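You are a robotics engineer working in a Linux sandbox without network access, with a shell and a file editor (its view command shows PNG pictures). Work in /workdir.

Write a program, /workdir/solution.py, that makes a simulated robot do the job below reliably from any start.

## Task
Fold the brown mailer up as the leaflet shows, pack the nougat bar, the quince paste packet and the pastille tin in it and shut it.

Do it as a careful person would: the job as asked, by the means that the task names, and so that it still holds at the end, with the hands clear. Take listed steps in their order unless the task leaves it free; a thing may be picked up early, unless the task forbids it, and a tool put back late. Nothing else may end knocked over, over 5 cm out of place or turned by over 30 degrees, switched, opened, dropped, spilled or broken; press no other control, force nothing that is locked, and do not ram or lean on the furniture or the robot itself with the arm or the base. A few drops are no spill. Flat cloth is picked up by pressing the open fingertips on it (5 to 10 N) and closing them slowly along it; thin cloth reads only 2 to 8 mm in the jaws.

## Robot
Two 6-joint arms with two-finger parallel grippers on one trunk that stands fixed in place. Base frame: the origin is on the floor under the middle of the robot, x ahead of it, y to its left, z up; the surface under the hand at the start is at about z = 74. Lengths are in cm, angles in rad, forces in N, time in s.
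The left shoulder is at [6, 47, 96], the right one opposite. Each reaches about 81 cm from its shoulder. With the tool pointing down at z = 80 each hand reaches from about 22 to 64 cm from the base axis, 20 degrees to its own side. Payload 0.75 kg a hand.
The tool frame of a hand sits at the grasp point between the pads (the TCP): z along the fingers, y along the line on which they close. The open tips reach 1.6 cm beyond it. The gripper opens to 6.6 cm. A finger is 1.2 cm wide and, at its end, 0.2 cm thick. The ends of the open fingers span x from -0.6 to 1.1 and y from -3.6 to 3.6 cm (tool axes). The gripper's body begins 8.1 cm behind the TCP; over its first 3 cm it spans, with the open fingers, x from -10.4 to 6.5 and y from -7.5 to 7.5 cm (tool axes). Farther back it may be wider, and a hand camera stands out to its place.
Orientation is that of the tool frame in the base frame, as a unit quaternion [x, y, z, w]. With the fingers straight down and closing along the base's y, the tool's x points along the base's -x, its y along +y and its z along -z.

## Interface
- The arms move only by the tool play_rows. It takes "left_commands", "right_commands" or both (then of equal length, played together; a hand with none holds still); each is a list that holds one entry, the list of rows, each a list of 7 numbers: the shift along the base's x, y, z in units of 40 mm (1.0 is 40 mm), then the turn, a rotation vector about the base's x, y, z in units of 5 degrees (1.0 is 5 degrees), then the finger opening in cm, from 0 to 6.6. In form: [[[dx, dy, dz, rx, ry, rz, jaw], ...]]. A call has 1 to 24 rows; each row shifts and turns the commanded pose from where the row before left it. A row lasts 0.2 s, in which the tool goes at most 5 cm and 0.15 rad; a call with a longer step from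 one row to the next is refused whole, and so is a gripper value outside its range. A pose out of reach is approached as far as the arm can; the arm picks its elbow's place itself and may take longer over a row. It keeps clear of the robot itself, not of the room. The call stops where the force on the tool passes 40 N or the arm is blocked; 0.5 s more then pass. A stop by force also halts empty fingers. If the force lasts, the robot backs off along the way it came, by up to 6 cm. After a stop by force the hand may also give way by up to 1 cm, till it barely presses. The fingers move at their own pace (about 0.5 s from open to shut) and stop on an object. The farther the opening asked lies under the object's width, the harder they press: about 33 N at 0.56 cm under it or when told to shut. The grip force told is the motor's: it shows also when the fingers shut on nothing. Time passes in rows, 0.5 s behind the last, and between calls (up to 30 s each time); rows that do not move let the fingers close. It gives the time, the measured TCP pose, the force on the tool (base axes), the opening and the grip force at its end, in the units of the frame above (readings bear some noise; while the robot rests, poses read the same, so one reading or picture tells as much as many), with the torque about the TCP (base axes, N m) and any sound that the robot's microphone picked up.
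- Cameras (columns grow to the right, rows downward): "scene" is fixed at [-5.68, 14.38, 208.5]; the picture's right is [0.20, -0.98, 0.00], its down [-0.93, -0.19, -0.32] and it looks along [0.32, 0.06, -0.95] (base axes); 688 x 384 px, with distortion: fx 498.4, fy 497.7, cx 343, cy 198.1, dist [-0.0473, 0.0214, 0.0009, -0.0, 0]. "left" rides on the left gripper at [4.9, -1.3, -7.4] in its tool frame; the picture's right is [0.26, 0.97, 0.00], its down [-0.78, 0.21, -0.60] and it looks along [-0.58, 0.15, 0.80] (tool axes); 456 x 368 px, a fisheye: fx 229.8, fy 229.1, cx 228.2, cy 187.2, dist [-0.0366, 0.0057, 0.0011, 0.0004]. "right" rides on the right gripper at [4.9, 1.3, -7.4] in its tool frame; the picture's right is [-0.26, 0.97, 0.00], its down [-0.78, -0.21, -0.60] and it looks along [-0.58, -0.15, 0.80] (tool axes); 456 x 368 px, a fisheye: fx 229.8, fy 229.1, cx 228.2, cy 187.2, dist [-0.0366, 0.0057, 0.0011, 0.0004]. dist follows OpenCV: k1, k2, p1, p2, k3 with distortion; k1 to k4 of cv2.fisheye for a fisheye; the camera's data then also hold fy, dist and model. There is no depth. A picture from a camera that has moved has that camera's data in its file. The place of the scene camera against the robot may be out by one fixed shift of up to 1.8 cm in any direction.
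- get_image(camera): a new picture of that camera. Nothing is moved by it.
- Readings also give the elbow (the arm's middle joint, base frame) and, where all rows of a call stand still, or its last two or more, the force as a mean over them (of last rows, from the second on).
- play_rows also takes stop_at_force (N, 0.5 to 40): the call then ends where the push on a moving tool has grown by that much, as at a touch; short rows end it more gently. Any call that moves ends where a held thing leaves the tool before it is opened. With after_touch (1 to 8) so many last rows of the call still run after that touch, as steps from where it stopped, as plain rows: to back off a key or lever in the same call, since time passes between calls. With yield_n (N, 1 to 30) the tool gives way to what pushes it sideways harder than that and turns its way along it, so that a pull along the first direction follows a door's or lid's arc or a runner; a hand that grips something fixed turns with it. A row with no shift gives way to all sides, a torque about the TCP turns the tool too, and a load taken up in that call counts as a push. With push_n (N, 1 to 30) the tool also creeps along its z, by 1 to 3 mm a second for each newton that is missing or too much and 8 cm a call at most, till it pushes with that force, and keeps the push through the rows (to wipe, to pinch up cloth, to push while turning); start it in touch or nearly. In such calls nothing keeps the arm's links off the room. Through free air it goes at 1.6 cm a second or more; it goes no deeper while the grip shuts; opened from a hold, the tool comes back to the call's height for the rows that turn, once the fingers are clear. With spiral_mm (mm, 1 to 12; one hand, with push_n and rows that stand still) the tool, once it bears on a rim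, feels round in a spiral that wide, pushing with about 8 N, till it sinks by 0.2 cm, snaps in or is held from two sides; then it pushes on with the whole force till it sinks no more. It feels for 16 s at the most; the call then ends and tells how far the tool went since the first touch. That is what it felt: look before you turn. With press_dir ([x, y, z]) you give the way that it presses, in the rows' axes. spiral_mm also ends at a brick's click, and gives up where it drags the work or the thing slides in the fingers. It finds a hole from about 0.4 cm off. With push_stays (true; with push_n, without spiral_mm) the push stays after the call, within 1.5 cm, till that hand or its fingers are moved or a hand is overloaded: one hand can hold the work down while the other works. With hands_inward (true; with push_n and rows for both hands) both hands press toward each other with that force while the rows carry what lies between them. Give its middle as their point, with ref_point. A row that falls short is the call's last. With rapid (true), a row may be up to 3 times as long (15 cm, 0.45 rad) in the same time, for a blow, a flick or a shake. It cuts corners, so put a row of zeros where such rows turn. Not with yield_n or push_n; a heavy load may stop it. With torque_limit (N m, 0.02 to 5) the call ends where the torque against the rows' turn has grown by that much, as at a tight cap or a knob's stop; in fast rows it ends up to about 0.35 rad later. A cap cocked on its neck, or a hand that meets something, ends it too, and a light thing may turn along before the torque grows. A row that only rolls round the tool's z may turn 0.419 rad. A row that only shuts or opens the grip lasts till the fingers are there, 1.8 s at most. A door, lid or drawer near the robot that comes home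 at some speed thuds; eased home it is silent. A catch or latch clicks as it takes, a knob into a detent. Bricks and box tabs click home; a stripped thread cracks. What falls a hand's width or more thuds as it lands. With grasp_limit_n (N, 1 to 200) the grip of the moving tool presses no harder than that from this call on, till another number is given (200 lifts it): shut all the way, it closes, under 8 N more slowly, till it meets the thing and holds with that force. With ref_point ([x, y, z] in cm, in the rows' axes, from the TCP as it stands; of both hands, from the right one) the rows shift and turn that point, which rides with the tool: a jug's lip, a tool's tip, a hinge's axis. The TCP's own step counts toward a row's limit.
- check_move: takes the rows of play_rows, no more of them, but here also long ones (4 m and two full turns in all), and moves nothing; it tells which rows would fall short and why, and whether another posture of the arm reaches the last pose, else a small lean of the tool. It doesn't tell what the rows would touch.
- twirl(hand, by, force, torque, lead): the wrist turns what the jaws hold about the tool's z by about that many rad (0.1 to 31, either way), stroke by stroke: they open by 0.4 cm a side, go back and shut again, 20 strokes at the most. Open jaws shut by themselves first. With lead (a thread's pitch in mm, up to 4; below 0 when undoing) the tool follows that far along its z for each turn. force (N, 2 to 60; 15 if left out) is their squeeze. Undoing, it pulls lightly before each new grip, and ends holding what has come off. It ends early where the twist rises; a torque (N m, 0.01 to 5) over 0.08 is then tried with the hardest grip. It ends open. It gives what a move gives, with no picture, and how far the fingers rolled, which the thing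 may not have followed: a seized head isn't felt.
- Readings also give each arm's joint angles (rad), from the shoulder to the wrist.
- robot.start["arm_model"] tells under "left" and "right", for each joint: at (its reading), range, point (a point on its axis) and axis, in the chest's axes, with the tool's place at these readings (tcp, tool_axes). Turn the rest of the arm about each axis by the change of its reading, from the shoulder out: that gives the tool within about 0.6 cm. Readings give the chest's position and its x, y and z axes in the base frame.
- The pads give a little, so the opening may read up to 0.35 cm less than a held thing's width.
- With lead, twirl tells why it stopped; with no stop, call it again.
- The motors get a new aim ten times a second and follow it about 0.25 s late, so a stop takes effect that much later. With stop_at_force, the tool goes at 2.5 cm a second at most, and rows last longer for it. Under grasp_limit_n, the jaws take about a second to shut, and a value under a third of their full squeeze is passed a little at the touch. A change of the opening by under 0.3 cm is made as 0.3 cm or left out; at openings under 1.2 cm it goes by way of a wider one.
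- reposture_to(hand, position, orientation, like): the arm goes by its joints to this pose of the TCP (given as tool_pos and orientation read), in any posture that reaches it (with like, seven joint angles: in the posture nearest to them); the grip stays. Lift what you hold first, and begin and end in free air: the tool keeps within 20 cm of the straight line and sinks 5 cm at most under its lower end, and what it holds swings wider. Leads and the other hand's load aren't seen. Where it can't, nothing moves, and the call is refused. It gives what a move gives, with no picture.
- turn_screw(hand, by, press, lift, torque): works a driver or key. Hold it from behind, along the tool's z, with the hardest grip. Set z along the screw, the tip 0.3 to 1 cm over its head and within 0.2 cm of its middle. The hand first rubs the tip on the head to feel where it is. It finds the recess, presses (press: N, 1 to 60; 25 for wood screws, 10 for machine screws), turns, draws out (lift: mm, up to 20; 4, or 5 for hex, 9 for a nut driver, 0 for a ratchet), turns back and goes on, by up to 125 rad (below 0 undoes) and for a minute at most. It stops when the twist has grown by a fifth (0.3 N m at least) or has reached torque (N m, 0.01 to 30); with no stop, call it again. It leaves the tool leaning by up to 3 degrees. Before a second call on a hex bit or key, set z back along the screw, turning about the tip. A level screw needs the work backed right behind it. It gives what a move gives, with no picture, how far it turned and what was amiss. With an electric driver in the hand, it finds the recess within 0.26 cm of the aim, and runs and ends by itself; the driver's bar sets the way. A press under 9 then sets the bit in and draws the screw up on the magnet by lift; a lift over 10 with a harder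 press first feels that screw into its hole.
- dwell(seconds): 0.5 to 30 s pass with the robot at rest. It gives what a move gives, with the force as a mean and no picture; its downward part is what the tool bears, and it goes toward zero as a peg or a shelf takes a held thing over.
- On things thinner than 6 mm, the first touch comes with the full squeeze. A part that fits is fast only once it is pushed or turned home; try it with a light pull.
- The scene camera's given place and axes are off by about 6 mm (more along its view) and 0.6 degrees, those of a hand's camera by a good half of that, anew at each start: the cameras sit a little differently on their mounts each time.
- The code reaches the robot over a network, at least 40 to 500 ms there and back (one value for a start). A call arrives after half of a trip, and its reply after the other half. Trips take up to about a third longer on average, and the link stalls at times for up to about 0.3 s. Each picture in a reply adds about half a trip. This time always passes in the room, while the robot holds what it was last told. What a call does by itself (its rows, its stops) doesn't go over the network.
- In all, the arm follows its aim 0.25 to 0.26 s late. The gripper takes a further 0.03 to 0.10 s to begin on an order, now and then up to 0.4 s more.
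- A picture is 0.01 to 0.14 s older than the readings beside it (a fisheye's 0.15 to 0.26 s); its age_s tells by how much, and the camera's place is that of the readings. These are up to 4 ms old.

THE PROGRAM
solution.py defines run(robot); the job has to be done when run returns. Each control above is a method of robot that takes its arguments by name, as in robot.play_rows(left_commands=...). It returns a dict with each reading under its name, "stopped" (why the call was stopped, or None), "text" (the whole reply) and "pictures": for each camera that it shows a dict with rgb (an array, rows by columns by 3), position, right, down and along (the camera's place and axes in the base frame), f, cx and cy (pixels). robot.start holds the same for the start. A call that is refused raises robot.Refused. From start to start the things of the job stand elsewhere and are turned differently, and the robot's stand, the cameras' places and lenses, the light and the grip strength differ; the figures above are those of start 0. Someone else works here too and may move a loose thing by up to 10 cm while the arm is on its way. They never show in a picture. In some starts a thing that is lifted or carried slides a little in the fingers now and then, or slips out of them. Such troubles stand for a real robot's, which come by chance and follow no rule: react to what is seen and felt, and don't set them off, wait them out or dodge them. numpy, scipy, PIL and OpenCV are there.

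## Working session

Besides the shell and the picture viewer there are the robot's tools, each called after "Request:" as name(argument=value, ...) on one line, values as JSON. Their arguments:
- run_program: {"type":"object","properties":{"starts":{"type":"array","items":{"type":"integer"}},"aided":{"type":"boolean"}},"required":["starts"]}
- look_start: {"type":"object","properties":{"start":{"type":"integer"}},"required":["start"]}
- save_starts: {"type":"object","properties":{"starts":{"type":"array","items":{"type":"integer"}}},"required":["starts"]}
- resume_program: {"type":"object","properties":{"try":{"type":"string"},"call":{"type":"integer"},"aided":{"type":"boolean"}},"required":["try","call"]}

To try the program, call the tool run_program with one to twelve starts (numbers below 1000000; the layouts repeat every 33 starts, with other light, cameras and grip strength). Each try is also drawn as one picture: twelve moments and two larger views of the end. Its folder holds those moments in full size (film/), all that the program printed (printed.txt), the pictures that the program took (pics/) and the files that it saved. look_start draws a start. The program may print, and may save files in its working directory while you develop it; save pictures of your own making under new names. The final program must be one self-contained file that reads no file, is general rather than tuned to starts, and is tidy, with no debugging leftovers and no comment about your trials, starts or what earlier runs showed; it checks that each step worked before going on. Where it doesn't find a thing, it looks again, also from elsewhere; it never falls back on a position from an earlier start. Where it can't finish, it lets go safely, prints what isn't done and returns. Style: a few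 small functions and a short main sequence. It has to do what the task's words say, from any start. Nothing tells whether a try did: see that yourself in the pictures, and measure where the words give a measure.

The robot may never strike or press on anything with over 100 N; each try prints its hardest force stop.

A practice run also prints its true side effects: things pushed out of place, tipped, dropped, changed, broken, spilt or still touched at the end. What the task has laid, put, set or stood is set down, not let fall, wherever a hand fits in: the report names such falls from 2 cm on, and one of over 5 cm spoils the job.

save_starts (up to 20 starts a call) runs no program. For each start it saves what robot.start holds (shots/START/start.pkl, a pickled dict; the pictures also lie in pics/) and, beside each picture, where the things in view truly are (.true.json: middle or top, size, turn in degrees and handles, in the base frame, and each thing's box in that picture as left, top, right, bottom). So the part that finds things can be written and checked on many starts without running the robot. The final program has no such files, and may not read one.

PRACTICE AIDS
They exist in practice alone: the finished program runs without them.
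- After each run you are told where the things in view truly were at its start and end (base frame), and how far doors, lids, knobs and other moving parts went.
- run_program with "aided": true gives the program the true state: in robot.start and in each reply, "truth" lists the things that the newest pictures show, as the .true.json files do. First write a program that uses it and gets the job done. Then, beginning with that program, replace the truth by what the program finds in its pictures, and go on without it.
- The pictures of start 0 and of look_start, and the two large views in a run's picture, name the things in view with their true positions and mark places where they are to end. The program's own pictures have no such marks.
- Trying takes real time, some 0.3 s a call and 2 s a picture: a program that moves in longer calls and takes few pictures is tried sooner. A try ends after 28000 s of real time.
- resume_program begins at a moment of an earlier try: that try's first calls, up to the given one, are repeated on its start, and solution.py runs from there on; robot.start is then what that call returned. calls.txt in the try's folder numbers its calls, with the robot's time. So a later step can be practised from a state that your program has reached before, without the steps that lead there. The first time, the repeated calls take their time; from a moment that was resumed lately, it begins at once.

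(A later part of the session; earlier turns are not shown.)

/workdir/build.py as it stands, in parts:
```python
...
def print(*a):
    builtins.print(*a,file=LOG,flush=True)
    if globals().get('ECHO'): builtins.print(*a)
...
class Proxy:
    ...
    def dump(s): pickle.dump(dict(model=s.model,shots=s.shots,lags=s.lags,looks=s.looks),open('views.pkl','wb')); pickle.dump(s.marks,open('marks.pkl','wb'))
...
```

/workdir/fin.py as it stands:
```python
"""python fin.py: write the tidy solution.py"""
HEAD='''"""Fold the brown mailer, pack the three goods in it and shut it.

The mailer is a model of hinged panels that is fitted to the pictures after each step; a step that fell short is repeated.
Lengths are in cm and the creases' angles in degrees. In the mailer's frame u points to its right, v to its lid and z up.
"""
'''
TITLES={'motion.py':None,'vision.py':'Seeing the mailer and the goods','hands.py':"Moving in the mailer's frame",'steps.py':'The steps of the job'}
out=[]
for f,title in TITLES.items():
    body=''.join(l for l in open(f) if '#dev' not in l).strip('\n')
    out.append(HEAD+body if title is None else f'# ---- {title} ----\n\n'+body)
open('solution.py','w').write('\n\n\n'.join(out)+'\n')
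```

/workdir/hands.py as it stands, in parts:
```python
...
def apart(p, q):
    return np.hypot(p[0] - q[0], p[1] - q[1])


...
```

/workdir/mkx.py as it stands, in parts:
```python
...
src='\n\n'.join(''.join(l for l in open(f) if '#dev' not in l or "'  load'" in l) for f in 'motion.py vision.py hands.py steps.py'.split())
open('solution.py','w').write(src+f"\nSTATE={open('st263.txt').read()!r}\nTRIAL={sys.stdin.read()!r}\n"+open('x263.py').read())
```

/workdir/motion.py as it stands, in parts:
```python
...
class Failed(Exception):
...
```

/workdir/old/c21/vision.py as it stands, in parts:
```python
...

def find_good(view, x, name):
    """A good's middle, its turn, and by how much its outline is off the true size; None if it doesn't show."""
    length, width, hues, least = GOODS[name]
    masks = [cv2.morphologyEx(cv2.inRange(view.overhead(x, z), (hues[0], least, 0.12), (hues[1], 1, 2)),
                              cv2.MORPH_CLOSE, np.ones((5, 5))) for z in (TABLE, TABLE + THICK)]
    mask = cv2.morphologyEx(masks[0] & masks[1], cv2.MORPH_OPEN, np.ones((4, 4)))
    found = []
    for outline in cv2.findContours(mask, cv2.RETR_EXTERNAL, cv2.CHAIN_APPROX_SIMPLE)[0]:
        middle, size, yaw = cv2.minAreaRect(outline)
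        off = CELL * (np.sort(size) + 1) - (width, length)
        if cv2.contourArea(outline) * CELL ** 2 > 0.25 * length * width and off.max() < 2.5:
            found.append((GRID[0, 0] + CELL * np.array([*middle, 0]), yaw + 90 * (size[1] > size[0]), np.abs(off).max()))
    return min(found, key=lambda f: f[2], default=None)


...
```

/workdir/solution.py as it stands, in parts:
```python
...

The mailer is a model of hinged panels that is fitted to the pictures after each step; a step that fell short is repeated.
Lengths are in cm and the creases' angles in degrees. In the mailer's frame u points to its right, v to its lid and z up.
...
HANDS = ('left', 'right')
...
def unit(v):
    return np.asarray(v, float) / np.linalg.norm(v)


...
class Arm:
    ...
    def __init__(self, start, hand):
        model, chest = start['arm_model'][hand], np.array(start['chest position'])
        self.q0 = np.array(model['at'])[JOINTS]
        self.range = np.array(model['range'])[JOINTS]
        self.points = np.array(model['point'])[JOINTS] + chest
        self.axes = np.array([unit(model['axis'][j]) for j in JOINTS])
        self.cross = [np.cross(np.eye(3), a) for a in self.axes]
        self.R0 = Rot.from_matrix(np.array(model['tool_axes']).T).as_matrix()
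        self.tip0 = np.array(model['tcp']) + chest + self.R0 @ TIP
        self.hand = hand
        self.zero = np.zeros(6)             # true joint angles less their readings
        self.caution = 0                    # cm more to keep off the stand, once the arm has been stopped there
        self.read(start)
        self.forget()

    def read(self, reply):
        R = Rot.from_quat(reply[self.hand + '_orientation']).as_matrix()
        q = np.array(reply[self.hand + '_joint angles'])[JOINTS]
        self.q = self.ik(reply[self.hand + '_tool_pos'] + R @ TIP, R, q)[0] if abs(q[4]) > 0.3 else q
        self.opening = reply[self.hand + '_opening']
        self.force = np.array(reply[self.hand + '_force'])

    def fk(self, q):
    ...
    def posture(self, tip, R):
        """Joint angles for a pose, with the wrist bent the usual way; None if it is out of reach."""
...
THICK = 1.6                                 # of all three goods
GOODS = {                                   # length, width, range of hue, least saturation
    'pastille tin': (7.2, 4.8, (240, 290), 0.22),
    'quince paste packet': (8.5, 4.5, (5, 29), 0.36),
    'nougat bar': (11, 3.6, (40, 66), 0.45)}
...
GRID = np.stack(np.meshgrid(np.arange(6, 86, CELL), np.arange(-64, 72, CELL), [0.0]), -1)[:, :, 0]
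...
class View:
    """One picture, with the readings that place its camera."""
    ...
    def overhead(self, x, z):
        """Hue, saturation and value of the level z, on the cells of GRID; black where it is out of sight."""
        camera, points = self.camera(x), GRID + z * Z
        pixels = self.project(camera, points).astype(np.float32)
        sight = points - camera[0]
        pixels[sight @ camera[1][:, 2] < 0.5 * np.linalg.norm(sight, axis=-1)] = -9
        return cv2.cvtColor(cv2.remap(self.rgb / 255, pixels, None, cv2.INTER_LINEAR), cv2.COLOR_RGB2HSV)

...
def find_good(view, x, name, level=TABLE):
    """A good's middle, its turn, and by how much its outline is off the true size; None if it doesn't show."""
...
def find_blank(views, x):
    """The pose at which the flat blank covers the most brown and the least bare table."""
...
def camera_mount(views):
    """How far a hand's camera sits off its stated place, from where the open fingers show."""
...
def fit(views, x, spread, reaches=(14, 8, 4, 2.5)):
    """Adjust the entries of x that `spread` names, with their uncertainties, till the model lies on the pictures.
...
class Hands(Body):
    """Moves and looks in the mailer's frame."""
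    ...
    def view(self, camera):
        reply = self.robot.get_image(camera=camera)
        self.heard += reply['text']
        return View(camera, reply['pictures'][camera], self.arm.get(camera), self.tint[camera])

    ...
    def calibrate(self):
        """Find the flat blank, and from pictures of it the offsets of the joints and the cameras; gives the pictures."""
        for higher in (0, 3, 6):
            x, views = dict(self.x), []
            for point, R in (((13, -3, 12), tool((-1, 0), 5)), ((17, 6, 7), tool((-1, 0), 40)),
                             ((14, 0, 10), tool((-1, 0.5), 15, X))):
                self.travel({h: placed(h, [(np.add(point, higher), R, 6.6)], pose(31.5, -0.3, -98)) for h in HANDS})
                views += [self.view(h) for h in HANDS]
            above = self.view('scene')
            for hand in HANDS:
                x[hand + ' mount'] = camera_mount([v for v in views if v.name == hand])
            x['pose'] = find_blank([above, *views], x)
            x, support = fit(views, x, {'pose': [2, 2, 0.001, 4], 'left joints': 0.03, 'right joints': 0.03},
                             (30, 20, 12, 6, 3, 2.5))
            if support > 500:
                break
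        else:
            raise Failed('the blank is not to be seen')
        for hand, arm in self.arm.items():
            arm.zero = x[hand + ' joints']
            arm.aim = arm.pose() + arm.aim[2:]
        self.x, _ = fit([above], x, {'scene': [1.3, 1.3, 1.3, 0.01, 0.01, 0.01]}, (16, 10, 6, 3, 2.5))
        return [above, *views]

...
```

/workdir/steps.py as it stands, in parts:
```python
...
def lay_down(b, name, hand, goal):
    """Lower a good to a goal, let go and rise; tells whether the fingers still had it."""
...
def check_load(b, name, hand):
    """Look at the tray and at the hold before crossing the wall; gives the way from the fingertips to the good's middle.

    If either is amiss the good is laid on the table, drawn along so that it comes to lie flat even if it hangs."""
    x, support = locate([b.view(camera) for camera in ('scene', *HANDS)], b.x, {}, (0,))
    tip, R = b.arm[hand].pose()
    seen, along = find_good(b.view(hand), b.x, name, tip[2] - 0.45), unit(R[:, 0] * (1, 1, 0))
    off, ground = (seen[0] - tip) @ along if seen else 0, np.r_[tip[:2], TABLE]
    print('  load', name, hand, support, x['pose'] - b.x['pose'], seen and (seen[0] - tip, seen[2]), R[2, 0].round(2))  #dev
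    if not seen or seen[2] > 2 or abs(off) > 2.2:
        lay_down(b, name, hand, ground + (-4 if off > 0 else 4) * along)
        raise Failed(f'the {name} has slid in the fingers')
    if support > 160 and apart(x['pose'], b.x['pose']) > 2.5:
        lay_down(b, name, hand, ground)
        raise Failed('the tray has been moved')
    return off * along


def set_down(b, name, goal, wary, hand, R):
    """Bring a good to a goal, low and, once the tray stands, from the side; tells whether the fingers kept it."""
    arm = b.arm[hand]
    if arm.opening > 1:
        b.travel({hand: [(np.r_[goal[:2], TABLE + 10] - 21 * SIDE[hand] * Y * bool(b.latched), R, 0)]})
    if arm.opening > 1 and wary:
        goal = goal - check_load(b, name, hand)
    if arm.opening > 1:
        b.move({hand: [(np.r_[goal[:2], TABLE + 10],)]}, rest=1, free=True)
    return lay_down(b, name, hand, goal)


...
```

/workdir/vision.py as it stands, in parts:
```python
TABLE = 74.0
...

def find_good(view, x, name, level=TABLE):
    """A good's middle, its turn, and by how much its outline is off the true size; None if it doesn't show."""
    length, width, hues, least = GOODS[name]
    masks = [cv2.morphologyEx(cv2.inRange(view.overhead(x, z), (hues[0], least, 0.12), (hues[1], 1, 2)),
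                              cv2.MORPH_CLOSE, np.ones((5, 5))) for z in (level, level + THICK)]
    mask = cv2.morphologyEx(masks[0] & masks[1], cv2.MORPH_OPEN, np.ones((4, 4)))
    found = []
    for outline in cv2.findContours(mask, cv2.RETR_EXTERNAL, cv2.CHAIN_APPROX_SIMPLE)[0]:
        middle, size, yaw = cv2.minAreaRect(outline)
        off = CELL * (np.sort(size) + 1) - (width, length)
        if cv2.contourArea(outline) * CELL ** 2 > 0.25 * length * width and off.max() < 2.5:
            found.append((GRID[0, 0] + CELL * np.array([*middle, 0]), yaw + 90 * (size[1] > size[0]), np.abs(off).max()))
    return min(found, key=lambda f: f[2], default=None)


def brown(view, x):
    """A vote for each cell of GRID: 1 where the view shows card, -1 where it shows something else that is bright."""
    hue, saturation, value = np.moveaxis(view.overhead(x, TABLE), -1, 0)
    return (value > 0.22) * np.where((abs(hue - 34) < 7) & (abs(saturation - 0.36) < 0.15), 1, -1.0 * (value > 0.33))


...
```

View /workdir/tmp/m.png

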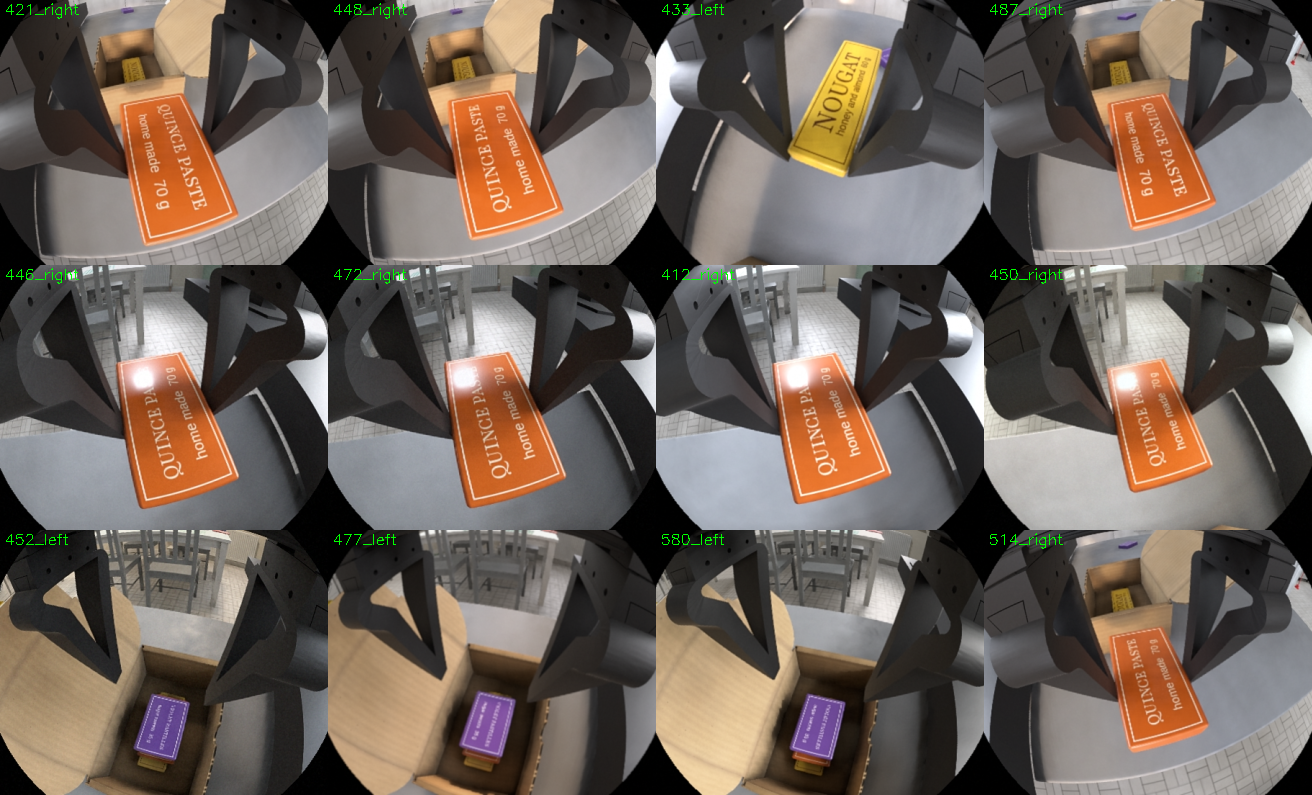

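Request:
save_starts(starts=[329,300,302,303,305,306,310,312,316,320,324,326])

```text
shots/329: start.pkl, pics/000_scene.true.json, pics/000_right.true.json, pics/000_left.true.json
shots/300: start.pkl, pics/000_scene.true.json, pics/000_right.true.json, pics/000_left.true.json
shots/302: start.pkl, pics/000_scene.true.json, pics/000_right.true.json, pics/000_left.true.json
shots/303: start.pkl, pics/000_scene.true.json, pics/000_right.true.json, pics/000_left.true.json
shots/305: start.pkl, pics/000_scene.true.json, pics/000_right.true.json, pics/000_left.true.json
shots/306: start.pkl, pics/000_scene.true.json, pics/000_right.true.json, pics/000_left.true.json
shots/310: start.pkl, pics/000_scene.true.json, pics/000_right.true.json, pics/000_left.true.json
shots/312: start.pkl, pics/000_scene.true.json, pics/000_right.true.json, pics/000_left.true.json
shots/316: start.pkl, pics/000_scene.true.json, pics/000_right.true.json, pics/000_left.true.json
shots/320: start.pkl, pics/000_scene.true.json, pics/000_right.true.json, pics/000_left.true.json
shots/324: start.pkl, pics/000_scene.true.json, pics/000_right.true.json, pics/000_left.true.json
shots/326: start.pkl, pics/000_scene.true.json, pics/000_right.true.json, pics/000_left.true.json
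```

```bash
cd /workdir; cat > held.py <<'E'
import pickle,json,glob,sys
exec(open('solution.py').read())
np.set_printoptions(suppress=True,precision=1,linewidth=200)
files=open('tmp/loads.txt').read().split()+['runs/054_start296/pics/419_left.png']
data=[];cache={}
for f in files:
    D=f[:f.rindex('/')+1]; n=D.split('start')[1].split('/')[0]
    if n not in cache:
        st=pickle.load(open(f'shots/{n}/start.pkl','rb'))
        class R: start=st
        b=Hands(R); mount={}
        for h in HANDS:
            v=View(h,st['pictures'][h],b.arm[h]); mount[h]=(v.at,v.axes)
        cache[n]=b,mount,False
    b,mount,done=cache[n]
    def load(f):
        cam=f.split('_')[-1][:-4]; p=json.load(open(f[:-4]+'.json')); p['rgb']=cv2.imread(f)[...,::-1].copy()
        a=b.arm[cam]; ax=np.array([p[k] for k in('right','down','along')]).T; S=Rot.from_matrix(ax@mount[cam][1].T).as_matrix(); tip=np.array(p['position'])-S@mount[cam][0]
        a.q=a.posture(tip,S); a.opening=6.6
        return View(cam,p,a,b.tint[cam])
    if not done:
        D0=D.replace('054','053'); vs=[load(g) for g in sorted(glob.glob(D0+'*t.png'))[2:8]]
        for h in HANDS: b.x[h+' mount']=camera_mount([v for v in vs if v.name==h])
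        b.x,sup=fit(vs,{**b.x,'pose':find_blank(vs,b.x)},{'pose':[2,2,0.001,4],'left joints':.03,'right joints':.03},(30,20,12,6,3,2.5))
        cache[n]=b,mount,True
    v=load(f); tip,S,_=v.arm.fk(v.q+b.x[v.name+' joints'])
    hsv=v.overhead(b.x,tip[2]+1.15); near=np.linalg.norm((GRID-tip)[...,:2],axis=-1)<3
    name=max(GOODS,key=lambda k:(cv2.inRange(hsv,(GOODS[k][2][0],.4,.12),(GOODS[k][2][1],1,2))[near]>0).sum())
    data.append((f,name,v,b.x,tip,S))
pickle.dump(data,open('tmp/held.pkl','wb'))
E
python held.py; cat > held2.py <<'E'
import pickle
exec(open('solution.py').read())
np.set_printoptions(suppress=True,precision=1,linewidth=200)
data=pickle.load(open('tmp/held.pkl','rb'))
def ends(view,x,name,tip,along,k):
    length,width,hues,least=GOODS[name]
    hue,sat,val=np.moveaxis(view.overhead(x,tip[2]+THICK-0.45),-1,0)
    s,t=(GRID-tip)@along,(GRID-tip)@np.cross(Z,along)
    mask=(abs(t)<width/2)&(abs(s)<length)&(hue>hues[0])&(hue<hues[1])&(sat>least)&(val>0.12)
    mask&=sat>k*np.percentile(sat[mask],80)
    return np.percentile(s[mask],(1,99))/.98-(-length/2,length/2)
for f,name,v,x,tip,S in sorted(data,key=lambda d:d[1]):
    along=unit(S[:,0]*(1,1,0)); seen=find_good(v,x,name,tip[2]-.45)
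    print(f[14:17],f[23:27],name[:3],seen and (round((seen[0]-tip)@along,1).item(),round(float(seen[2]),1)),*(ends(v,x,name,tip,along,k) for k in(.6,.7,.8)))
E
python held2.py
```

```text
300 382_ nou (0.1, 0.2) [0. 0.] [0.1 0. ] [0.4 0. ]
302 393_ nou (-0.0, 0.2) [0.4 0.2] [0.4 0.2] [0.4 0.2]
303 433_ nou (-5.5, 0.4) [-5.4 -5. ] [-5.4 -5. ] [-5.2 -5.2]
303 459_ nou (0.3, 0.1) [0.5 0.6] [0.7 0.6] [0.7 0.4]
305 409_ nou (0.1, 0.2) [-0.2 -0.1] [ 0.  -0.1] [ 0.4 -0.1]
306 414_ nou (0.5, 0.0) [0.3 0.3] [0.5 0.3] [0.7 0.1]
310 355_ nou (-0.5, 0.2) [-0.4 -0.2] [-0.4 -0.2] [-0.2 -0.2]
312 391_ nou (-0.1, 0.2) [-0.   0.2] [0.2 0.2] [0.2 0.2]
316 450_ nou (0.1, 0.0) [0.3 0.1] [0.5 0.1] [0.5 0.1]
320 418_ nou (-0.3, 0.4) [ 0.3 -0.3] [ 0.3 -0.3] [ 0.3 -0.3]
324 416_ nou (0.4, 1.6) [0.3 0.3] [0.3 0.3] [0.7 0.3]
326 362_ nou (-0.2, 0.6) [-0.4 -0.2] [-0.2 -0.2] [ 0.  -0.2]
329 420_ nou (0.2, 0.2) [ 0.1 -0.1] [ 0.3 -0.1] [ 0.5 -0.1]
296 419_ nou (2.4, 6.2) [ 5.3 -1. ] [ 5.3 -1. ] [ 5.6 -1.2]
300 446_ pas (0.2, 0.2) [0.3 0.1] [0.5 0.1] [1.7 0.1]
302 554_ pas (-0.4, 0.2) [-0.1 -0.2] [ 0.1 -0.2] [ 0.1 -0.2]
303 543_ pas (0.1, 0.4) [0.8 0.1] [0.9 0.1] [ 0.9 -0.3]
305 466_ pas (-0.1, 0.2) [ 0.1 -0.2] [ 0.3 -0.2] [ 0.6 -0.3]
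306 471_ pas (0.1, 0.2) [ 0.2 -0. ] [ 0.2 -0. ] [ 0.4 -0. ]
310 415_ pas (-0.4, 0.2) [0.1 0.1] [ 0.1 -0.1] [ 0.1 -0.1]
312 447_ pas (0.1, 0.4) [0.5 0.4] [0.5 0.2] [0.7 0.2]
316 506_ pas (-0.4, 0.0) [-0.2 -0.2] [ 0.  -0.2] [ 0.2 -0.2]
320 474_ pas (0.1, 0.2) [0.7 0.2] [0.9 0.2] [ 0.9 -0.2]
324 574_ pas (0.5, 0.4) [0.7 0.2] [0.9 0.2] [0.9 0.2]
326 514_ pas (0.0, 0.2) [ 0.  -0.2] [ 0.2 -0.2] [ 0.4 -0.2]
329 477_ pas (-0.1, 0.2) [-0.1 -0.3] [-0.1 -0.3] [ 0.1 -0.3]
300 413_ qui (-0.1, 0.3) [ 0.  -0.3] [ 0.1 -0.3] [ 0.5 -0.3]
302 421_ qui None [ 0.  -0.1] [ 0.  -0.1] [ 0.4 -0.1]
302 448_ qui None [-0.5 -0.2] [-0.4 -0.4] [-0.1 -0.4]
302 475_ qui None [-0.4 -0.3] [-0.3 -0.3] [ 0.1 -0.7]
302 502_ qui None [-0.5 -0.4] [-0.5 -0.4] [-0.1 -0.4]
303 487_ qui (-0.3, 2.1) [-0.  -0.1] [ 0.  -0.1] [ 0.4 -0.3]
303 514_ qui (-0.4, 1.5) [ 0.3 -0.5] [ 0.5 -0.5] [ 0.5 -0.7]
305 439_ qui (0.6, 0.9) [ 1.1 -0.1] [ 1.2 -0.1] [ 2.5 -0.1]
306 444_ qui (-0.2, 1.9) [ 1.7 -0.1] [ 1.7 -0.3] [ 1.7 -0.3]
310 383_ qui (-0.2, 1.3) [ 0.1 -0.2] [ 0.3 -0.2] [ 0.4 -0.2]
312 419_ qui (-0.3, 0.9) [ 0.1 -0.3] [ 0.5 -0.4] [ 0.5 -0.4]
316 478_ qui (-0.2, 1.9) [ 0.1 -0. ] [ 0.5 -0. ] [ 0.5 -0.2]
320 446_ qui (-0.3, 1.5) [ 0.2 -0.2] [ 0.2 -0.2] [ 0.6 -0.4]
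324 446_ qui None [ 0.1 -0.1] [ 0.3 -0.1] [ 1.1 -0.1]
324 472_ qui None [ 0.2 -0.1] [ 0.2 -0.1] [ 0.6 -0.1]
324 498_ qui None [0.3 0.1] [0.3 0.2] [0.7 0.2]
324 524_ qui None [0.  0.1] [ 0.2 -0.1] [ 0.4 -0.1]
326 412_ qui None [0.3 0.2] [0.7 0.2] [2.  0.2]
326 438_ qui None [ 0.2 -0.1] [ 0.4 -0.3] [ 1.4 -0.3]
326 464_ qui None [ 0.3 -0.1] [ 0.5 -0.1] [ 1.7 -0.1]
329 450_ qui (0.2, 1.1) [ 0.4 -0.1] [ 0.6 -0.1] [ 1.  -0.3]
```

```bash
cd /workdir; python - <<'E'
s=open('vision.py').read()
s=s.replace('def find_good(view, x, name, level=TABLE):','def find_good(view, x, name):').replace("for z in (level, level + THICK)]","for z in (TABLE, TABLE + THICK)]")
a=s.index('def brown(')
s=s[:a]+'''def ends_off(view, x, name, tip, along):
    """By how much the far and the near end of a held good lie off their places for a grip at its middle."""
    length, width, hues, least = GOODS[name]
    top = view.overhead(x, tip[2] - 0.45 + THICK)
    ahead, aside = (GRID - tip) @ along, (GRID - tip) @ np.cross(Z, along)
    mask = (abs(ahead) < length) & (abs(aside) < width / 2) & (cv2.inRange(top, (hues[0], least, 0.12), (hues[1], 1, 2)) > 0)
    ends = np.zeros(2)
    if mask.any():
        mask &= top[..., 1] > 0.6 * np.percentile(top[mask, 1], 80)     # card behind the good is paler
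        ends = np.percentile(ahead[mask], (1, 99))
    return ends - (-length / 2, length / 2)


'''+s[a:]
open('vision.py','w').write(s)
s=open('steps.py').read()
a=s.index("    seen, along = find_good(b.view(hand), b.x, name, tip[2] - 0.45)"); e=s.index("def set_down(")
s=s[:a]+'''    along, ground = unit(R[:, 0] * (1, 1, 0)), np.r_[tip[:2], TABLE]
    off = ends_off(b.view(hand), b.x, name, tip, along)
    print('  load', name, hand, support, x['pose'] - b.x['pose'], off)  #dev
    if np.abs(off).max() > 2.1:
        lay_down(b, name, hand, ground + (-4 if off.sum() > 0 else 4) * along)
        raise Failed(f'the {name} has slid in the fingers')
    if support > 160 and apart(x['pose'], b.x['pose']) > 2.5:
        lay_down(b, name, hand, ground)
        raise Failed('the tray has been moved')
    return off[1] * along


'''+s[e:]
open('steps.py','w').write(s)
E
python fin.py; python - <<'E'
import pickle
exec(open('solution.py').read())
np.set_printoptions(suppress=True,precision=1,linewidth=200)
R=[(f[14:27],name[:3],ends_off(v,x,name,tip,unit(S[:,0]*(1,1,0)))) for f,name,v,x,tip,S in pickle.load(open('tmp/held.pkl','rb'))]
print(len(R),'flagged',[r for r in R if np.abs(r[2]).max()>2.1]); ok=np.array([r[2] for r in R if np.abs(r[2]).max()<=2.1]); print(ok.min(0),ok.max(0))
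f,name,v,x,tip,S=pickle.load(open('tmp/held.pkl','rb'))[0]; print('wrong good',ends_off(v,x,'pastille tin',tip,unit(S[:,0]*(1,1,0))))
E
awk 'length>132' solution.py; grep -n "def check_load" -A20 solution.py; mkdir -p old/c21c; cp motion.py vision.py hands.py steps.py solution.py old/c21c/
```

```text
47 flagged [('303/pics/433_', 'nou', array([-5.2, -5. ])), ('296/pics/419_', 'nou', array([ 5.4, -1. ]))]
[-0.4 -0.6] [1.7 0.4]
wrong good [ 3.6 -3.6]
913:def check_load(b, name, hand):
914-    """Look at the tray and at the hold before crossing the wall; gives the way from the fingertips to the good's middle.
915-
916-    If either is amiss the good is laid on the table, drawn along so that it comes to lie flat even if it hangs."""
917-    x, support = locate([b.view(camera) for camera in ('scene', *HANDS)], b.x, {}, (0,))
918-    tip, R = b.arm[hand].pose()
919-    along, ground = unit(R[:, 0] * (1, 1, 0)), np.r_[tip[:2], TABLE]
920-    off = ends_off(b.view(hand), b.x, name, tip, along)
921-    if np.abs(off).max() > 2.1:
922-        lay_down(b, name, hand, ground + (-4 if off.sum() > 0 else 4) * along)
923-        raise Failed(f'the {name} has slid in the fingers')
924-    if support > 160 and apart(x['pose'], b.x['pose']) > 2.5:
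925-        lay_down(b, name, hand, ground)
926-        raise Failed('the tray has been moved')
927-    return off[1] * along
928-
929-
930-def set_down(b, name, goal, wary, hand, R):
931-    """Bring a good to a goal, low and, once the tray stands, from the side; tells whether the fingers kept it."""
932-    arm = b.arm[hand]
933-    if arm.opening > 1:
```

Request:
run_program(starts=[337,340,342,344,347,350,352,354,355,357,358,361])

```text
start 337: the program ran to its end; ended at 1067 s after 533 calls; force stops 0; side effects: none; picture: runs/059_start337/film.png
truly, at the start (base frame, cm): brown mailer middle [29.0, 13.3, 74.1], turned -61.0 degrees; nougat bar middle [36.5, 42.9, 74.8], turned -31.0 degrees; brown mailer inside top [29.4, 13.5, 74.3], turned -61.0 degrees; quince paste packet middle [35.9, -23.2, 74.8], turned 156.0 degrees; pastille tin middle [35.1, 57.7, 74.8], turned 106.0 degrees; brown mailer right front ear middle [26.9, -1.0, 74.1], turned to -0.0 degrees (shut 90.0, open 0.0); brown mailer right outer wall middle [35.1, 2.2, 74.1], turned to -0.0 degrees (shut 90.0, open 0.0); brown mailer front wall middle [21.2, 9.0, 74.1], turned to 0.0 degrees (shut 90.0, open 0.0); brown mailer right wall top middle [36.8, -0.9, 74.1], turned to 0.0 degrees (shut 90.0, open 0.0); brown mailer right inner wall middle [38.5, -4.0, 74.1], turned to 0.0 degrees (shut 90.0, open 0.0); brown mailer right back ear middle [42.2, 7.4, 74.1], turned to 0.0 degrees (shut 90.0, open 0.0); brown mailer back wall middle [36.8, 17.6, 74.1], turned to -0.0 degrees (shut 90.0, open 0.0); brown mailer left front ear middle [15.8, 19.2, 74.1], turned to -0.0 degrees (shut 90.0, open 0.0); brown mailer left outer wall middle [23.0, 24.3, 74.1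], turned to -0.0 degrees (shut 90.0, open 0.0); brown mailer right lid wing middle [49.6, 12.5, 74.1], turned to 0.0 degrees (shut 90.0, open 0.0); brown mailer left back ear middle [31.2, 27.6, 74.1], turned to 0.0 degrees (shut 90.0, open 0.0)
truly, at the end (base frame, cm): brown mailer right wall top middle [32.6, -10.0, 80.6], turned to 93.0 degrees (shut 90.0, open 0.0); brown mailer left wall top middle [33.8, 8.0, 80.6], turned to 92.9 degrees (shut 90.0, open 0.0); brown mailer right outer wall middle [32.6, -10.3, 77.4], turned to 89.6 degrees (shut 90.0, open 0.0); brown mailer left outer wall middle [33.8, 8.3, 77.4], turned to 89.6 degrees (shut 90.0, open 0.0); brown mailer right inner wall middle [32.6, -9.6, 77.4], turned to 86.3 degrees (shut 90.0, open 0.0); brown mailer right lid wing middle [32.8, -8.6, 78.1], turned to 103.2 degrees (shut 90.0, open 0.0); brown mailer left inner wall middle [33.7, 7.6, 77.4], turned to 86.4 degrees (shut 90.0, open 0.0); brown mailer left lid wing middle [33.8, 6.6, 78.1], turned to 103.1 degrees (shut 90.0, open 0.0); brown mailer lid middle [33.2, -1.0, 80.4], turned to 91.3 degrees (shut 90.0, open 0.0); brown mailer tuck flap middle [27.8, -0.7, 77.3], turned to 88.3 degrees (shut 90.0, open 0.0); brown mailer front wall middle [27.5, -0.6, 77.4], turned to 89.3 degrees (shut 90.0, open 0.0); brown mailer back wall middle [38.7, -1.4, 77.4], turned to 91.1 degrees (shut 90.0, open 0.0); leaflet middle [66.5, 45.5, 87.3], turned -89.0 degrees
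truly, parts that move: brown mailer right front ear turns from 90 (shut) to 0 (open) degrees: -0 at the start, -41.8 to 170.3 on the way, 89.5 at the end; brown mailer right outer wall turns from 90 (shut) to 0 (open) degrees: -0 at the start, -0 to 92.5 on the way, 89.6 at the end; brown mailer front wall turns from 90 (shut) to 0 (open) degrees: 0 at the start, 0 to 150.3 on the way, 89.3 at the end; brown mailer right wall top turns from 90 (shut) to 0 (open) degrees: 0 at the start, -0.1 to 98 on the way, 93 at the end; brown mailer right inner wall turns from 90 (shut) to 0 (open) degrees: 0 at the start, 0 to 110.5 on the way, 86.3 at the end; brown mailer right back ear turns from 90 (shut) to 0 (open) degrees: 0 at the start, -5.9 to 169.3 on the way, 89.5 at the end; brown mailer back wall turns from 90 (shut) to 0 (open) degrees: -0 at the start, -0 to 137.8 on the way, 91.1 at the end; brown mailer left front ear turns from 90 (shut) to 0 (open) degrees: -0 at the start, -41.8 to 153 on the way, 89.5 at the end
crease the front wall: not far enough
The mailer is folded, packed and shut.

start 340: the program ran to its end; ended at 1168 s after 648 calls; force stops 1, the hardest at 44 N; side effects: none; picture: runs/059_start340/film.png
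truly, at the start (base frame, cm): brown mailer middle [30.1, -4.1, 74.1], turned -130.0 degrees; nougat bar middle [61.1, -6.2, 74.8], turned 155.0 degrees; brown mailer inside top [30.4, -4.3, 74.3], turned -130.0 degrees; quince paste packet middle [25.0, -41.5, 74.8], turned 110.0 degrees; pastille tin middle [56.1, 4.8, 74.8], turned 66.0 degrees; brown mailer left outer wall middle [38.1, 5.6, 74.1], turned to -0.0 degrees (shut 90.0, open 0.0); brown mailer left wall top middle [40.4, 8.4, 74.1], turned to 0.0 degrees (shut 90.0, open 0.0); brown mailer left front ear middle [30.7, 10.4, 74.1], turned to -0.0 degrees (shut 90.0, open 0.0); brown mailer left inner wall middle [42.7, 11.1, 74.1], turned to 0.0 degrees (shut 90.0, open 0.0); brown mailer left back ear middle [44.2, -0.8, 74.1], turned to 0.0 degrees (shut 90.0, open 0.0); brown mailer front wall middle [23.3, 1.6, 74.1], turned to -0.0 degrees (shut 90.0, open 0.0); brown mailer right lid wing middle [37.0, -23.5, 74.1], turned to 0.0 degrees (shut 90.0, open 0.0); brown mailer back wall middle [37.0, -9.8, 74.1], turned to -0.0 degrees (shut 90.0, open 0.0); brown mailer right back ear middle [29.5, -18.5, 74.1], turned to 0.0 degrees (shut 90.0, open 0.0); brown mailer left lid wing middle [50.5, -7.2, 74.1], turned to 0.0 degrees (shut 90.0, open 0.0); brown mailer lid middle [43.7, -15.3, 74.1], turned to -0.0 degrees (shut 90.0, open 0.0)
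truly, at the end (base frame, cm): brown mailer right wall top middle [33.7, -9.9, 80.6], turned to 93.6 degrees (shut 90.0, open 0.0); brown mailer left wall top middle [35.1, 8.1, 80.6], turned to 93.6 degrees (shut 90.0, open 0.0); brown mailer right outer wall middle [33.7, -10.2, 77.4], turned to 89.6 degrees (shut 90.0, open 0.0); brown mailer left outer wall middle [35.1, 8.4, 77.4], turned to 89.6 degrees (shut 90.0, open 0.0); brown mailer right inner wall middle [33.7, -9.5, 77.4], turned to 85.8 degrees (shut 90.0, open 0.0); brown mailer right lid wing middle [33.9, -8.6, 78.1], turned to 103.2 degrees (shut 90.0, open 0.0); brown mailer left inner wall middle [35.0, 7.7, 77.4], turned to 85.8 degrees (shut 90.0, open 0.0); brown mailer left lid wing middle [35.1, 6.7, 78.1], turned to 103.1 degrees (shut 90.0, open 0.0); brown mailer lid middle [34.4, -0.9, 80.4], turned to 91.3 degrees (shut 90.0, open 0.0); brown mailer front wall middle [28.7, -0.5, 77.4], turned to 89.2 degrees (shut 90.0, open 0.0); brown mailer tuck flap middle [29.0, -0.5, 77.3], turned to 88.3 degrees (shut 90.0, open 0.0); brown mailer back wall middle [39.9, -1.3, 77.4], turned to 91.2 degrees (shut 90.0, open 0.0)
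truly, parts that move: brown mailer left outer wall turns from 90 (shut) to 0 (open) degrees: -0 at the start, -0 to 90.4 on the way, 89.6 at the end; brown mailer left wall top turns from 90 (shut) to 0 (open) degrees: 0 at the start, -0.3 to 98.1 on the way, 93.6 at the end; brown mailer left front ear turns from 90 (shut) to 0 (open) degrees: -0 at the start, -30.2 to 155.6 on the way, 89.5 at the end; brown mailer left inner wall turns from 90 (shut) to 0 (open) degrees: 0 at the start, 0 to 99 on the way, 85.8 at the end; brown mailer left back ear turns from 90 (shut) to 0 (open) degrees: 0 at the start, -4.4 to 163.3 on the way, 89.5 at the end; brown mailer front wall turns from 90 (shut) to 0 (open) degrees: -0 at the start, -0 to 147.6 on the way, 89.2 at the end; brown mailer right lid wing turns from 90 (shut) to 0 (open) degrees: 0 at the start, 0 to 172 on the way, 103.2 at the end; brown mailer back wall turns from 90 (shut) to 0 (open) degrees: -0 at the start, -0 to 137 on the way, 91.2 at the end
a move was stopped: out of reach
a move was stopped: stopped in row 2 (right hand): the force on the tool changed by as much as was asked; the commanded pose now lies on the row's line, as far along as the tool got
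a move was stopped: stopped in row 2 (right hand): the force on the tool changed by as much as was asked; the commanded pose now lies on the row's line, as far along as the tool got
a move was stopped: out of reach
a move was stopped: stopped in row 2 (right hand): the force on the tool changed by as much as was asked; the commanded pose now lies on the row's line, as far along as the tool got
a move was stopped: stopped in row 2 (right hand): the force on the tool changed by as much as was asked; the commanded pose now lies on the row's line, as far along as the tool got
a move was stopped: stopped in row 2 (right hand): the force on the tool changed by as much as was asked; the commanded pose now lies on the row's line, as far along as the tool got
fold the right ears: a move was stopped: stopped in row 5 (left hand): the force on the tool passed its limit at 44 N (the readings are from after the stop); the commanded pose is now the measured one
the nougat bar is not in the fingers
The mailer is folded, packed and shut.

start 342: the program ran to its end; ended at 961 s after 525 calls; force stops 1, the hardest at 40 N; side effects: none; picture: runs/059_start342/film.png
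truly, at the start (base frame, cm): brown mailer middle [28.5, 10.8, 74.1], turned -101.0 degrees; nougat bar middle [31.1, 48.4, 74.8], turned -54.0 degrees; brown mailer inside top [28.9, 10.8, 74.3], turned -101.0 degrees; quince paste packet middle [45.0, -14.2, 74.8], turned -43.0 degrees; pastille tin middle [48.0, 38.3, 74.8], turned -113.0 degrees; brown mailer right outer wall middle [26.1, -1.5, 74.1], turned to -0.0 degrees (shut 90.0, open 0.0); brown mailer right back ear middle [35.0, -2.1, 74.1], turned to 0.0 degrees (shut 90.0, open 0.0); brown mailer right wall top middle [25.5, -5.1, 74.1], turned to 0.0 degrees (shut 90.0, open 0.0); brown mailer right inner wall middle [24.8, -8.5, 74.1], turned to 0.0 degrees (shut 90.0, open 0.0); brown mailer right front ear middle [17.7, 1.2, 74.1], turned to -0.0 degrees (shut 90.0, open 0.0); brown mailer back wall middle [37.3, 9.2, 74.1], turned to -0.0 degrees (shut 90.0, open 0.0); brown mailer front wall middle [19.8, 12.5, 74.1], turned to 0.0 degrees (shut 90.0, open 0.0); brown mailer right lid wing middle [43.9, -2.9, 74.1], turned to 0.0 degrees (shut 90.0, open 0.0); brown mailer lid middle [45.8, 7.5, 74.1], turned to -0.0 degrees (shut 90.0, open 0.0); brown mailer left inner wall middle [32.2, 30.2, 74.1], turned to 0.0 degrees (shut 90.0, open 0.0); brown mailer left wall top middle [31.6, 26.7, 74.1], turned to 0.0 degrees (shut 90.0, open 0.0)
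truly, at the end (base frame, cm): brown mailer right wall top middle [33.6, -9.7, 80.6], turned to 93.3 degrees (shut 90.0, open 0.0); brown mailer left wall top middle [34.8, 8.3, 80.6], turned to 93.1 degrees (shut 90.0, open 0.0); brown mailer right outer wall middle [33.6, -10.0, 77.4], turned to 89.6 degrees (shut 90.0, open 0.0); brown mailer left outer wall middle [34.8, 8.6, 77.4], turned to 89.6 degrees (shut 90.0, open 0.0); brown mailer right inner wall middle [33.6, -9.3, 77.4], turned to 86.1 degrees (shut 90.0, open 0.0); brown mailer left inner wall middle [34.8, 7.9, 77.4], turned to 86.2 degrees (shut 90.0, open 0.0); brown mailer right lid wing middle [33.8, -8.3, 78.1], turned to 103.2 degrees (shut 90.0, open 0.0); brown mailer left lid wing middle [34.8, 6.9, 78.1], turned to 103.1 degrees (shut 90.0, open 0.0); brown mailer lid middle [34.2, -0.7, 80.4], turned to 91.2 degrees (shut 90.0, open 0.0); brown mailer front wall middle [28.5, -0.3, 77.4], turned to 89.2 degrees (shut 90.0, open 0.0); brown mailer tuck flap middle [28.8, -0.3, 77.3], turned to 88.4 degrees (shut 90.0, open 0.0); brown mailer back wall middle [39.8, -1.1, 77.4], turned to 91.2 degrees (shut 90.0, open 0.0); leaflet middle [65.9, 45.2, 87.3], turned -97.0 degrees
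truly, parts that move: brown mailer right outer wall turns from 90 (shut) to 0 (open) degrees: -0 at the start, -0.3 to 93.5 on the way, 89.6 at the end; brown mailer right back ear turns from 90 (shut) to 0 (open) degrees: 0 at the start, -5.2 to 171.3 on the way, 89.5 at the end; brown mailer right wall top turns from 90 (shut) to 0 (open) degrees: 0 at the start, -0.1 to 98.1 on the way, 93.3 at the end; brown mailer right inner wall turns from 90 (shut) to 0 (open) degrees: 0 at the start, 0 to 99 on the way, 86.1 at the end; brown mailer right front ear turns from 90 (shut) to 0 (open) degrees: -0 at the start, -34.9 to 172 on the way, 89.5 at the end; brown mailer back wall turns from 90 (shut) to 0 (open) degrees: -0 at the start, -0.2 to 137.5 on the way, 91.2 at the end; brown mailer front wall turns from 90 (shut) to 0 (open) degrees: 0 at the start, 0 to 148.7 on the way, 89.2 at the end; brown mailer right lid wing turns from 90 (shut) to 0 (open) degrees: 0 at the start, -2.5 to 172 on the way, 103.2 at the end
crease the front wall: not far enough
crease the front wall: not far enough
fold the right ears: not far enough
The mailer is folded, packed and shut.

start 344: the program ran to its end; ended at 1039 s after 542 calls; force stops 0; side effects: none; picture: runs/059_start344/film.png
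truly, at the start (base frame, cm): brown mailer middle [31.2, 9.8, 74.1], turned -99.0 degrees; nougat bar middle [45.6, 36.7, 74.8], turned 0.0 degrees; brown mailer inside top [31.6, 9.8, 74.3], turned -99.0 degrees; quince paste packet middle [34.3, -18.4, 74.8], turned -174.0 degrees; pastille tin middle [33.8, 41.4, 74.8], turned -171.0 degrees; brown mailer right outer wall middle [29.2, -2.6, 74.1], turned to -0.0 degrees (shut 90.0, open 0.0); brown mailer right wall top middle [28.7, -6.2, 74.1], turned to 0.0 degrees (shut 90.0, open 0.0); brown mailer right back ear middle [38.1, -2.9, 74.1], turned to 0.0 degrees (shut 90.0, open 0.0); brown mailer right inner wall middle [28.1, -9.7, 74.1], turned to 0.0 degrees (shut 90.0, open 0.0); brown mailer right front ear middle [20.8, -0.2, 74.1], turned to -0.0 degrees (shut 90.0, open 0.0); brown mailer left inner wall middle [34.3, 29.3, 74.1], turned to 0.0 degrees (shut 90.0, open 0.0); brown mailer back wall middle [40.0, 8.4, 74.1], turned to -0.0 degrees (shut 90.0, open 0.0); brown mailer front wall middle [22.4, 11.2, 74.1], turned to 0.0 degrees (shut 90.0, open 0.0); brown mailer left wall top middle [33.7, 25.8, 74.1], turned to 0.0 degrees (shut 90.0, open 0.0); brown mailer right lid wing middle [47.0, -3.4, 74.1], turned to 0.0 degrees (shut 90.0, open 0.0); brown mailer left outer wall middle [33.2, 22.3, 74.1], turned to -0.0 degrees (shut 90.0, open 0.0)
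truly, at the end (base frame, cm): brown mailer middle [35.1, -0.6, 74.1], turned -95.0 degrees; brown mailer right wall top middle [34.3, -9.6, 80.6], turned to 93.4 degrees (shut 90.0, open 0.0); brown mailer left wall top middle [35.9, 8.4, 80.6], turned to 93.1 degrees (shut 90.0, open 0.0); brown mailer right outer wall middle [34.2, -9.9, 77.4], turned to 89.6 degrees (shut 90.0, open 0.0); brown mailer left outer wall middle [35.9, 8.7, 77.4], turned to 89.6 degrees (shut 90.0, open 0.0); brown mailer right inner wall middle [34.3, -9.2, 77.4], turned to 86.0 degrees (shut 90.0, open 0.0); brown mailer right lid wing middle [34.5, -8.2, 78.1], turned to 103.3 degrees (shut 90.0, open 0.0); brown mailer left inner wall middle [35.9, 8.0, 77.4], turned to 86.3 degrees (shut 90.0, open 0.0); brown mailer left lid wing middle [35.9, 7.0, 78.1], turned to 103.1 degrees (shut 90.0, open 0.0); brown mailer lid middle [35.1, -0.6, 80.4], turned to 91.3 degrees (shut 90.0, open 0.0); brown mailer front wall middle [29.4, -0.1, 77.4], turned to 89.3 degrees (shut 90.0, open 0.0); brown mailer tuck flap middle [29.7, -0.1, 77.3], turned to 88.3 degrees (shut 90.0, open 0.0); brown mailer back wall middle [40.6, -1.1, 77.4], turned to 91.1 degrees (shut 90.0, open 0.0); leaflet middle [67.0, 43.1, 87.3], turned -96.0 degrees
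truly, parts that move: brown mailer right outer wall turns from 90 (shut) to 0 (open) degrees: -0 at the start, -0 to 94.3 on the way, 89.6 at the end; brown mailer right wall top turns from 90 (shut) to 0 (open) degrees: 0 at the start, -0.9 to 98 on the way, 93.4 at the end; brown mailer right back ear turns from 90 (shut) to 0 (open) degrees: 0 at the start, -3.9 to 172 on the way, 89.5 at the end; brown mailer right inner wall turns from 90 (shut) to 0 (open) degrees: 0 at the start, 0 to 100.3 on the way, 86 at the end; brown mailer right front ear turns from 90 (shut) to 0 (open) degrees: -0 at the start, -37.4 to 167.6 on the way, 89.5 at the end; brown mailer left inner wall turns from 90 (shut) to 0 (open) degrees: 0 at the start, 0 to 100.1 on the way, 86.3 at the end; brown mailer back wall turns from 90 (shut) to 0 (open) degrees: -0 at the start, -0.1 to 136.7 on the way, 91.1 at the end; brown mailer front wall turns from 90 (shut) to 0 (open) degrees: 0 at the start, 0 to 149.2 on the way, 89.3 at the end
crease the front wall: not far enough
crease the front wall: not far enough
crease the front wall: not far enough
The mailer is folded, packed and shut.

start 347: the program ran to its end; ended at 1095 s after 478 calls; force stops 0; side effects: none; picture: runs/059_start347/film.png
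truly, at the start (base frame, cm): brown mailer middle [28.7, 8.9, 74.1], turned -67.0 degrees; nougat bar middle [29.4, 43.5, 74.8], turned -95.0 degrees; brown mailer inside top [29.0, 9.1, 74.3], turned -67.0 degrees; quince paste packet middle [28.5, -16.6, 74.8], turned -12.0 degrees; pastille tin middle [42.1, 35.5, 74.8], turned 60.0 degrees; brown mailer front wall middle [20.5, 5.4, 74.1], turned to 0.0 degrees (shut 90.0, open 0.0); brown mailer right outer wall middle [33.6, -2.7, 74.1], turned to -0.0 degrees (shut 90.0, open 0.0); brown mailer right front ear middle [25.1, -5.1, 74.1], turned to -0.0 degrees (shut 90.0, open 0.0); brown mailer back wall middle [36.9, 12.4, 74.1], turned to -0.0 degrees (shut 90.0, open 0.0); brown mailer right wall top middle [35.0, -6.0, 74.1], turned to 0.0 degrees (shut 90.0, open 0.0); brown mailer right back ear middle [41.2, 1.8, 74.1], turned to 0.0 degrees (shut 90.0, open 0.0); brown mailer right inner wall middle [36.4, -9.2, 74.1], turned to 0.0 degrees (shut 90.0, open 0.0); brown mailer left outer wall middle [23.7, 20.5, 74.1], turned to -0.0 degrees (shut 90.0, open 0.0); brown mailer left front ear middle [16.1, 16.0, 74.1], turned to -0.0 degrees (shut 90.0, open 0.0); brown mailer left back ear middle [32.2, 22.9, 74.1], turned to 0.0 degrees (shut 90.0, open 0.0); brown mailer left wall top middle [22.3, 23.8, 74.1], turned to 0.0 degrees (shut 90.0, open 0.0)
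truly, at the end (base frame, cm): brown mailer middle [33.5, -1.9, 74.1], turned -95.0 degrees; brown mailer right wall top middle [32.7, -10.9, 80.6], turned to 93.3 degrees (shut 90.0, open 0.0); brown mailer left wall top middle [34.4, 7.1, 80.6], turned to 93.1 degrees (shut 90.0, open 0.0); brown mailer right outer wall middle [32.7, -11.2, 77.4], turned to 89.6 degrees (shut 90.0, open 0.0); brown mailer right inner wall middle [32.7, -10.5, 77.4], turned to 86.0 degrees (shut 90.0, open 0.0); brown mailer left outer wall middle [34.4, 7.4, 77.4], turned to 89.6 degrees (shut 90.0, open 0.0); brown mailer right lid wing middle [32.9, -9.5, 78.1], turned to 103.2 degrees (shut 90.0, open 0.0); brown mailer left inner wall middle [34.3, 6.7, 77.4], turned to 86.2 degrees (shut 90.0, open 0.0); brown mailer left lid wing middle [34.4, 5.7, 78.1], turned to 103.1 degrees (shut 90.0, open 0.0); brown mailer lid middle [33.6, -1.9, 80.4], turned to 91.2 degrees (shut 90.0, open 0.0); brown mailer front wall middle [27.9, -1.3, 77.4], turned to 89.2 degrees (shut 90.0, open 0.0); brown mailer tuck flap middle [28.2, -1.4, 77.3], turned to 88.4 degrees (shut 90.0, open 0.0); brown mailer back wall middle [39.1, -2.4, 77.4], turned to 91.2 degrees (shut 90.0, open 0.0); leaflet middle [67.1, 44.2, 87.3], turned -89.0 degrees
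truly, parts that move: brown mailer front wall turns from 90 (shut) to 0 (open) degrees: 0 at the start, 0 to 147.1 on the way, 89.2 at the end; brown mailer right outer wall turns from 90 (shut) to 0 (open) degrees: -0 at the start, -0 to 91.3 on the way, 89.6 at the end; brown mailer right front ear turns from 90 (shut) to 0 (open) degrees: -0 at the start, -27.9 to 169.7 on the way, 89.5 at the end; brown mailer back wall turns from 90 (shut) to 0 (open) degrees: -0 at the start, -0.1 to 135.6 on the way, 91.2 at the end; brown mailer right wall top turns from 90 (shut) to 0 (open) degrees: 0 at the start, -0.2 to 98.2 on the way, 93.3 at the end; brown mailer right back ear turns from 90 (shut) to 0 (open) degrees: 0 at the start, -2.3 to 165.9 on the way, 89.5 at the end; brown mailer right inner wall turns from 90 (shut) to 0 (open) degrees: 0 at the start, 0 to 99.5 on the way, 86 at the end; brown mailer left outer wall turns from 90 (shut) to 0 (open) degrees: -0 at the start, -0.1 to 90.4 on the way, 89.6 at the end
crease the front wall: not far enough
The mailer is folded, packed and shut.

start 350: the program ran to its end; ended at 874 s after 460 calls; force stops 0; side effects: none; picture: runs/059_start350/film.png
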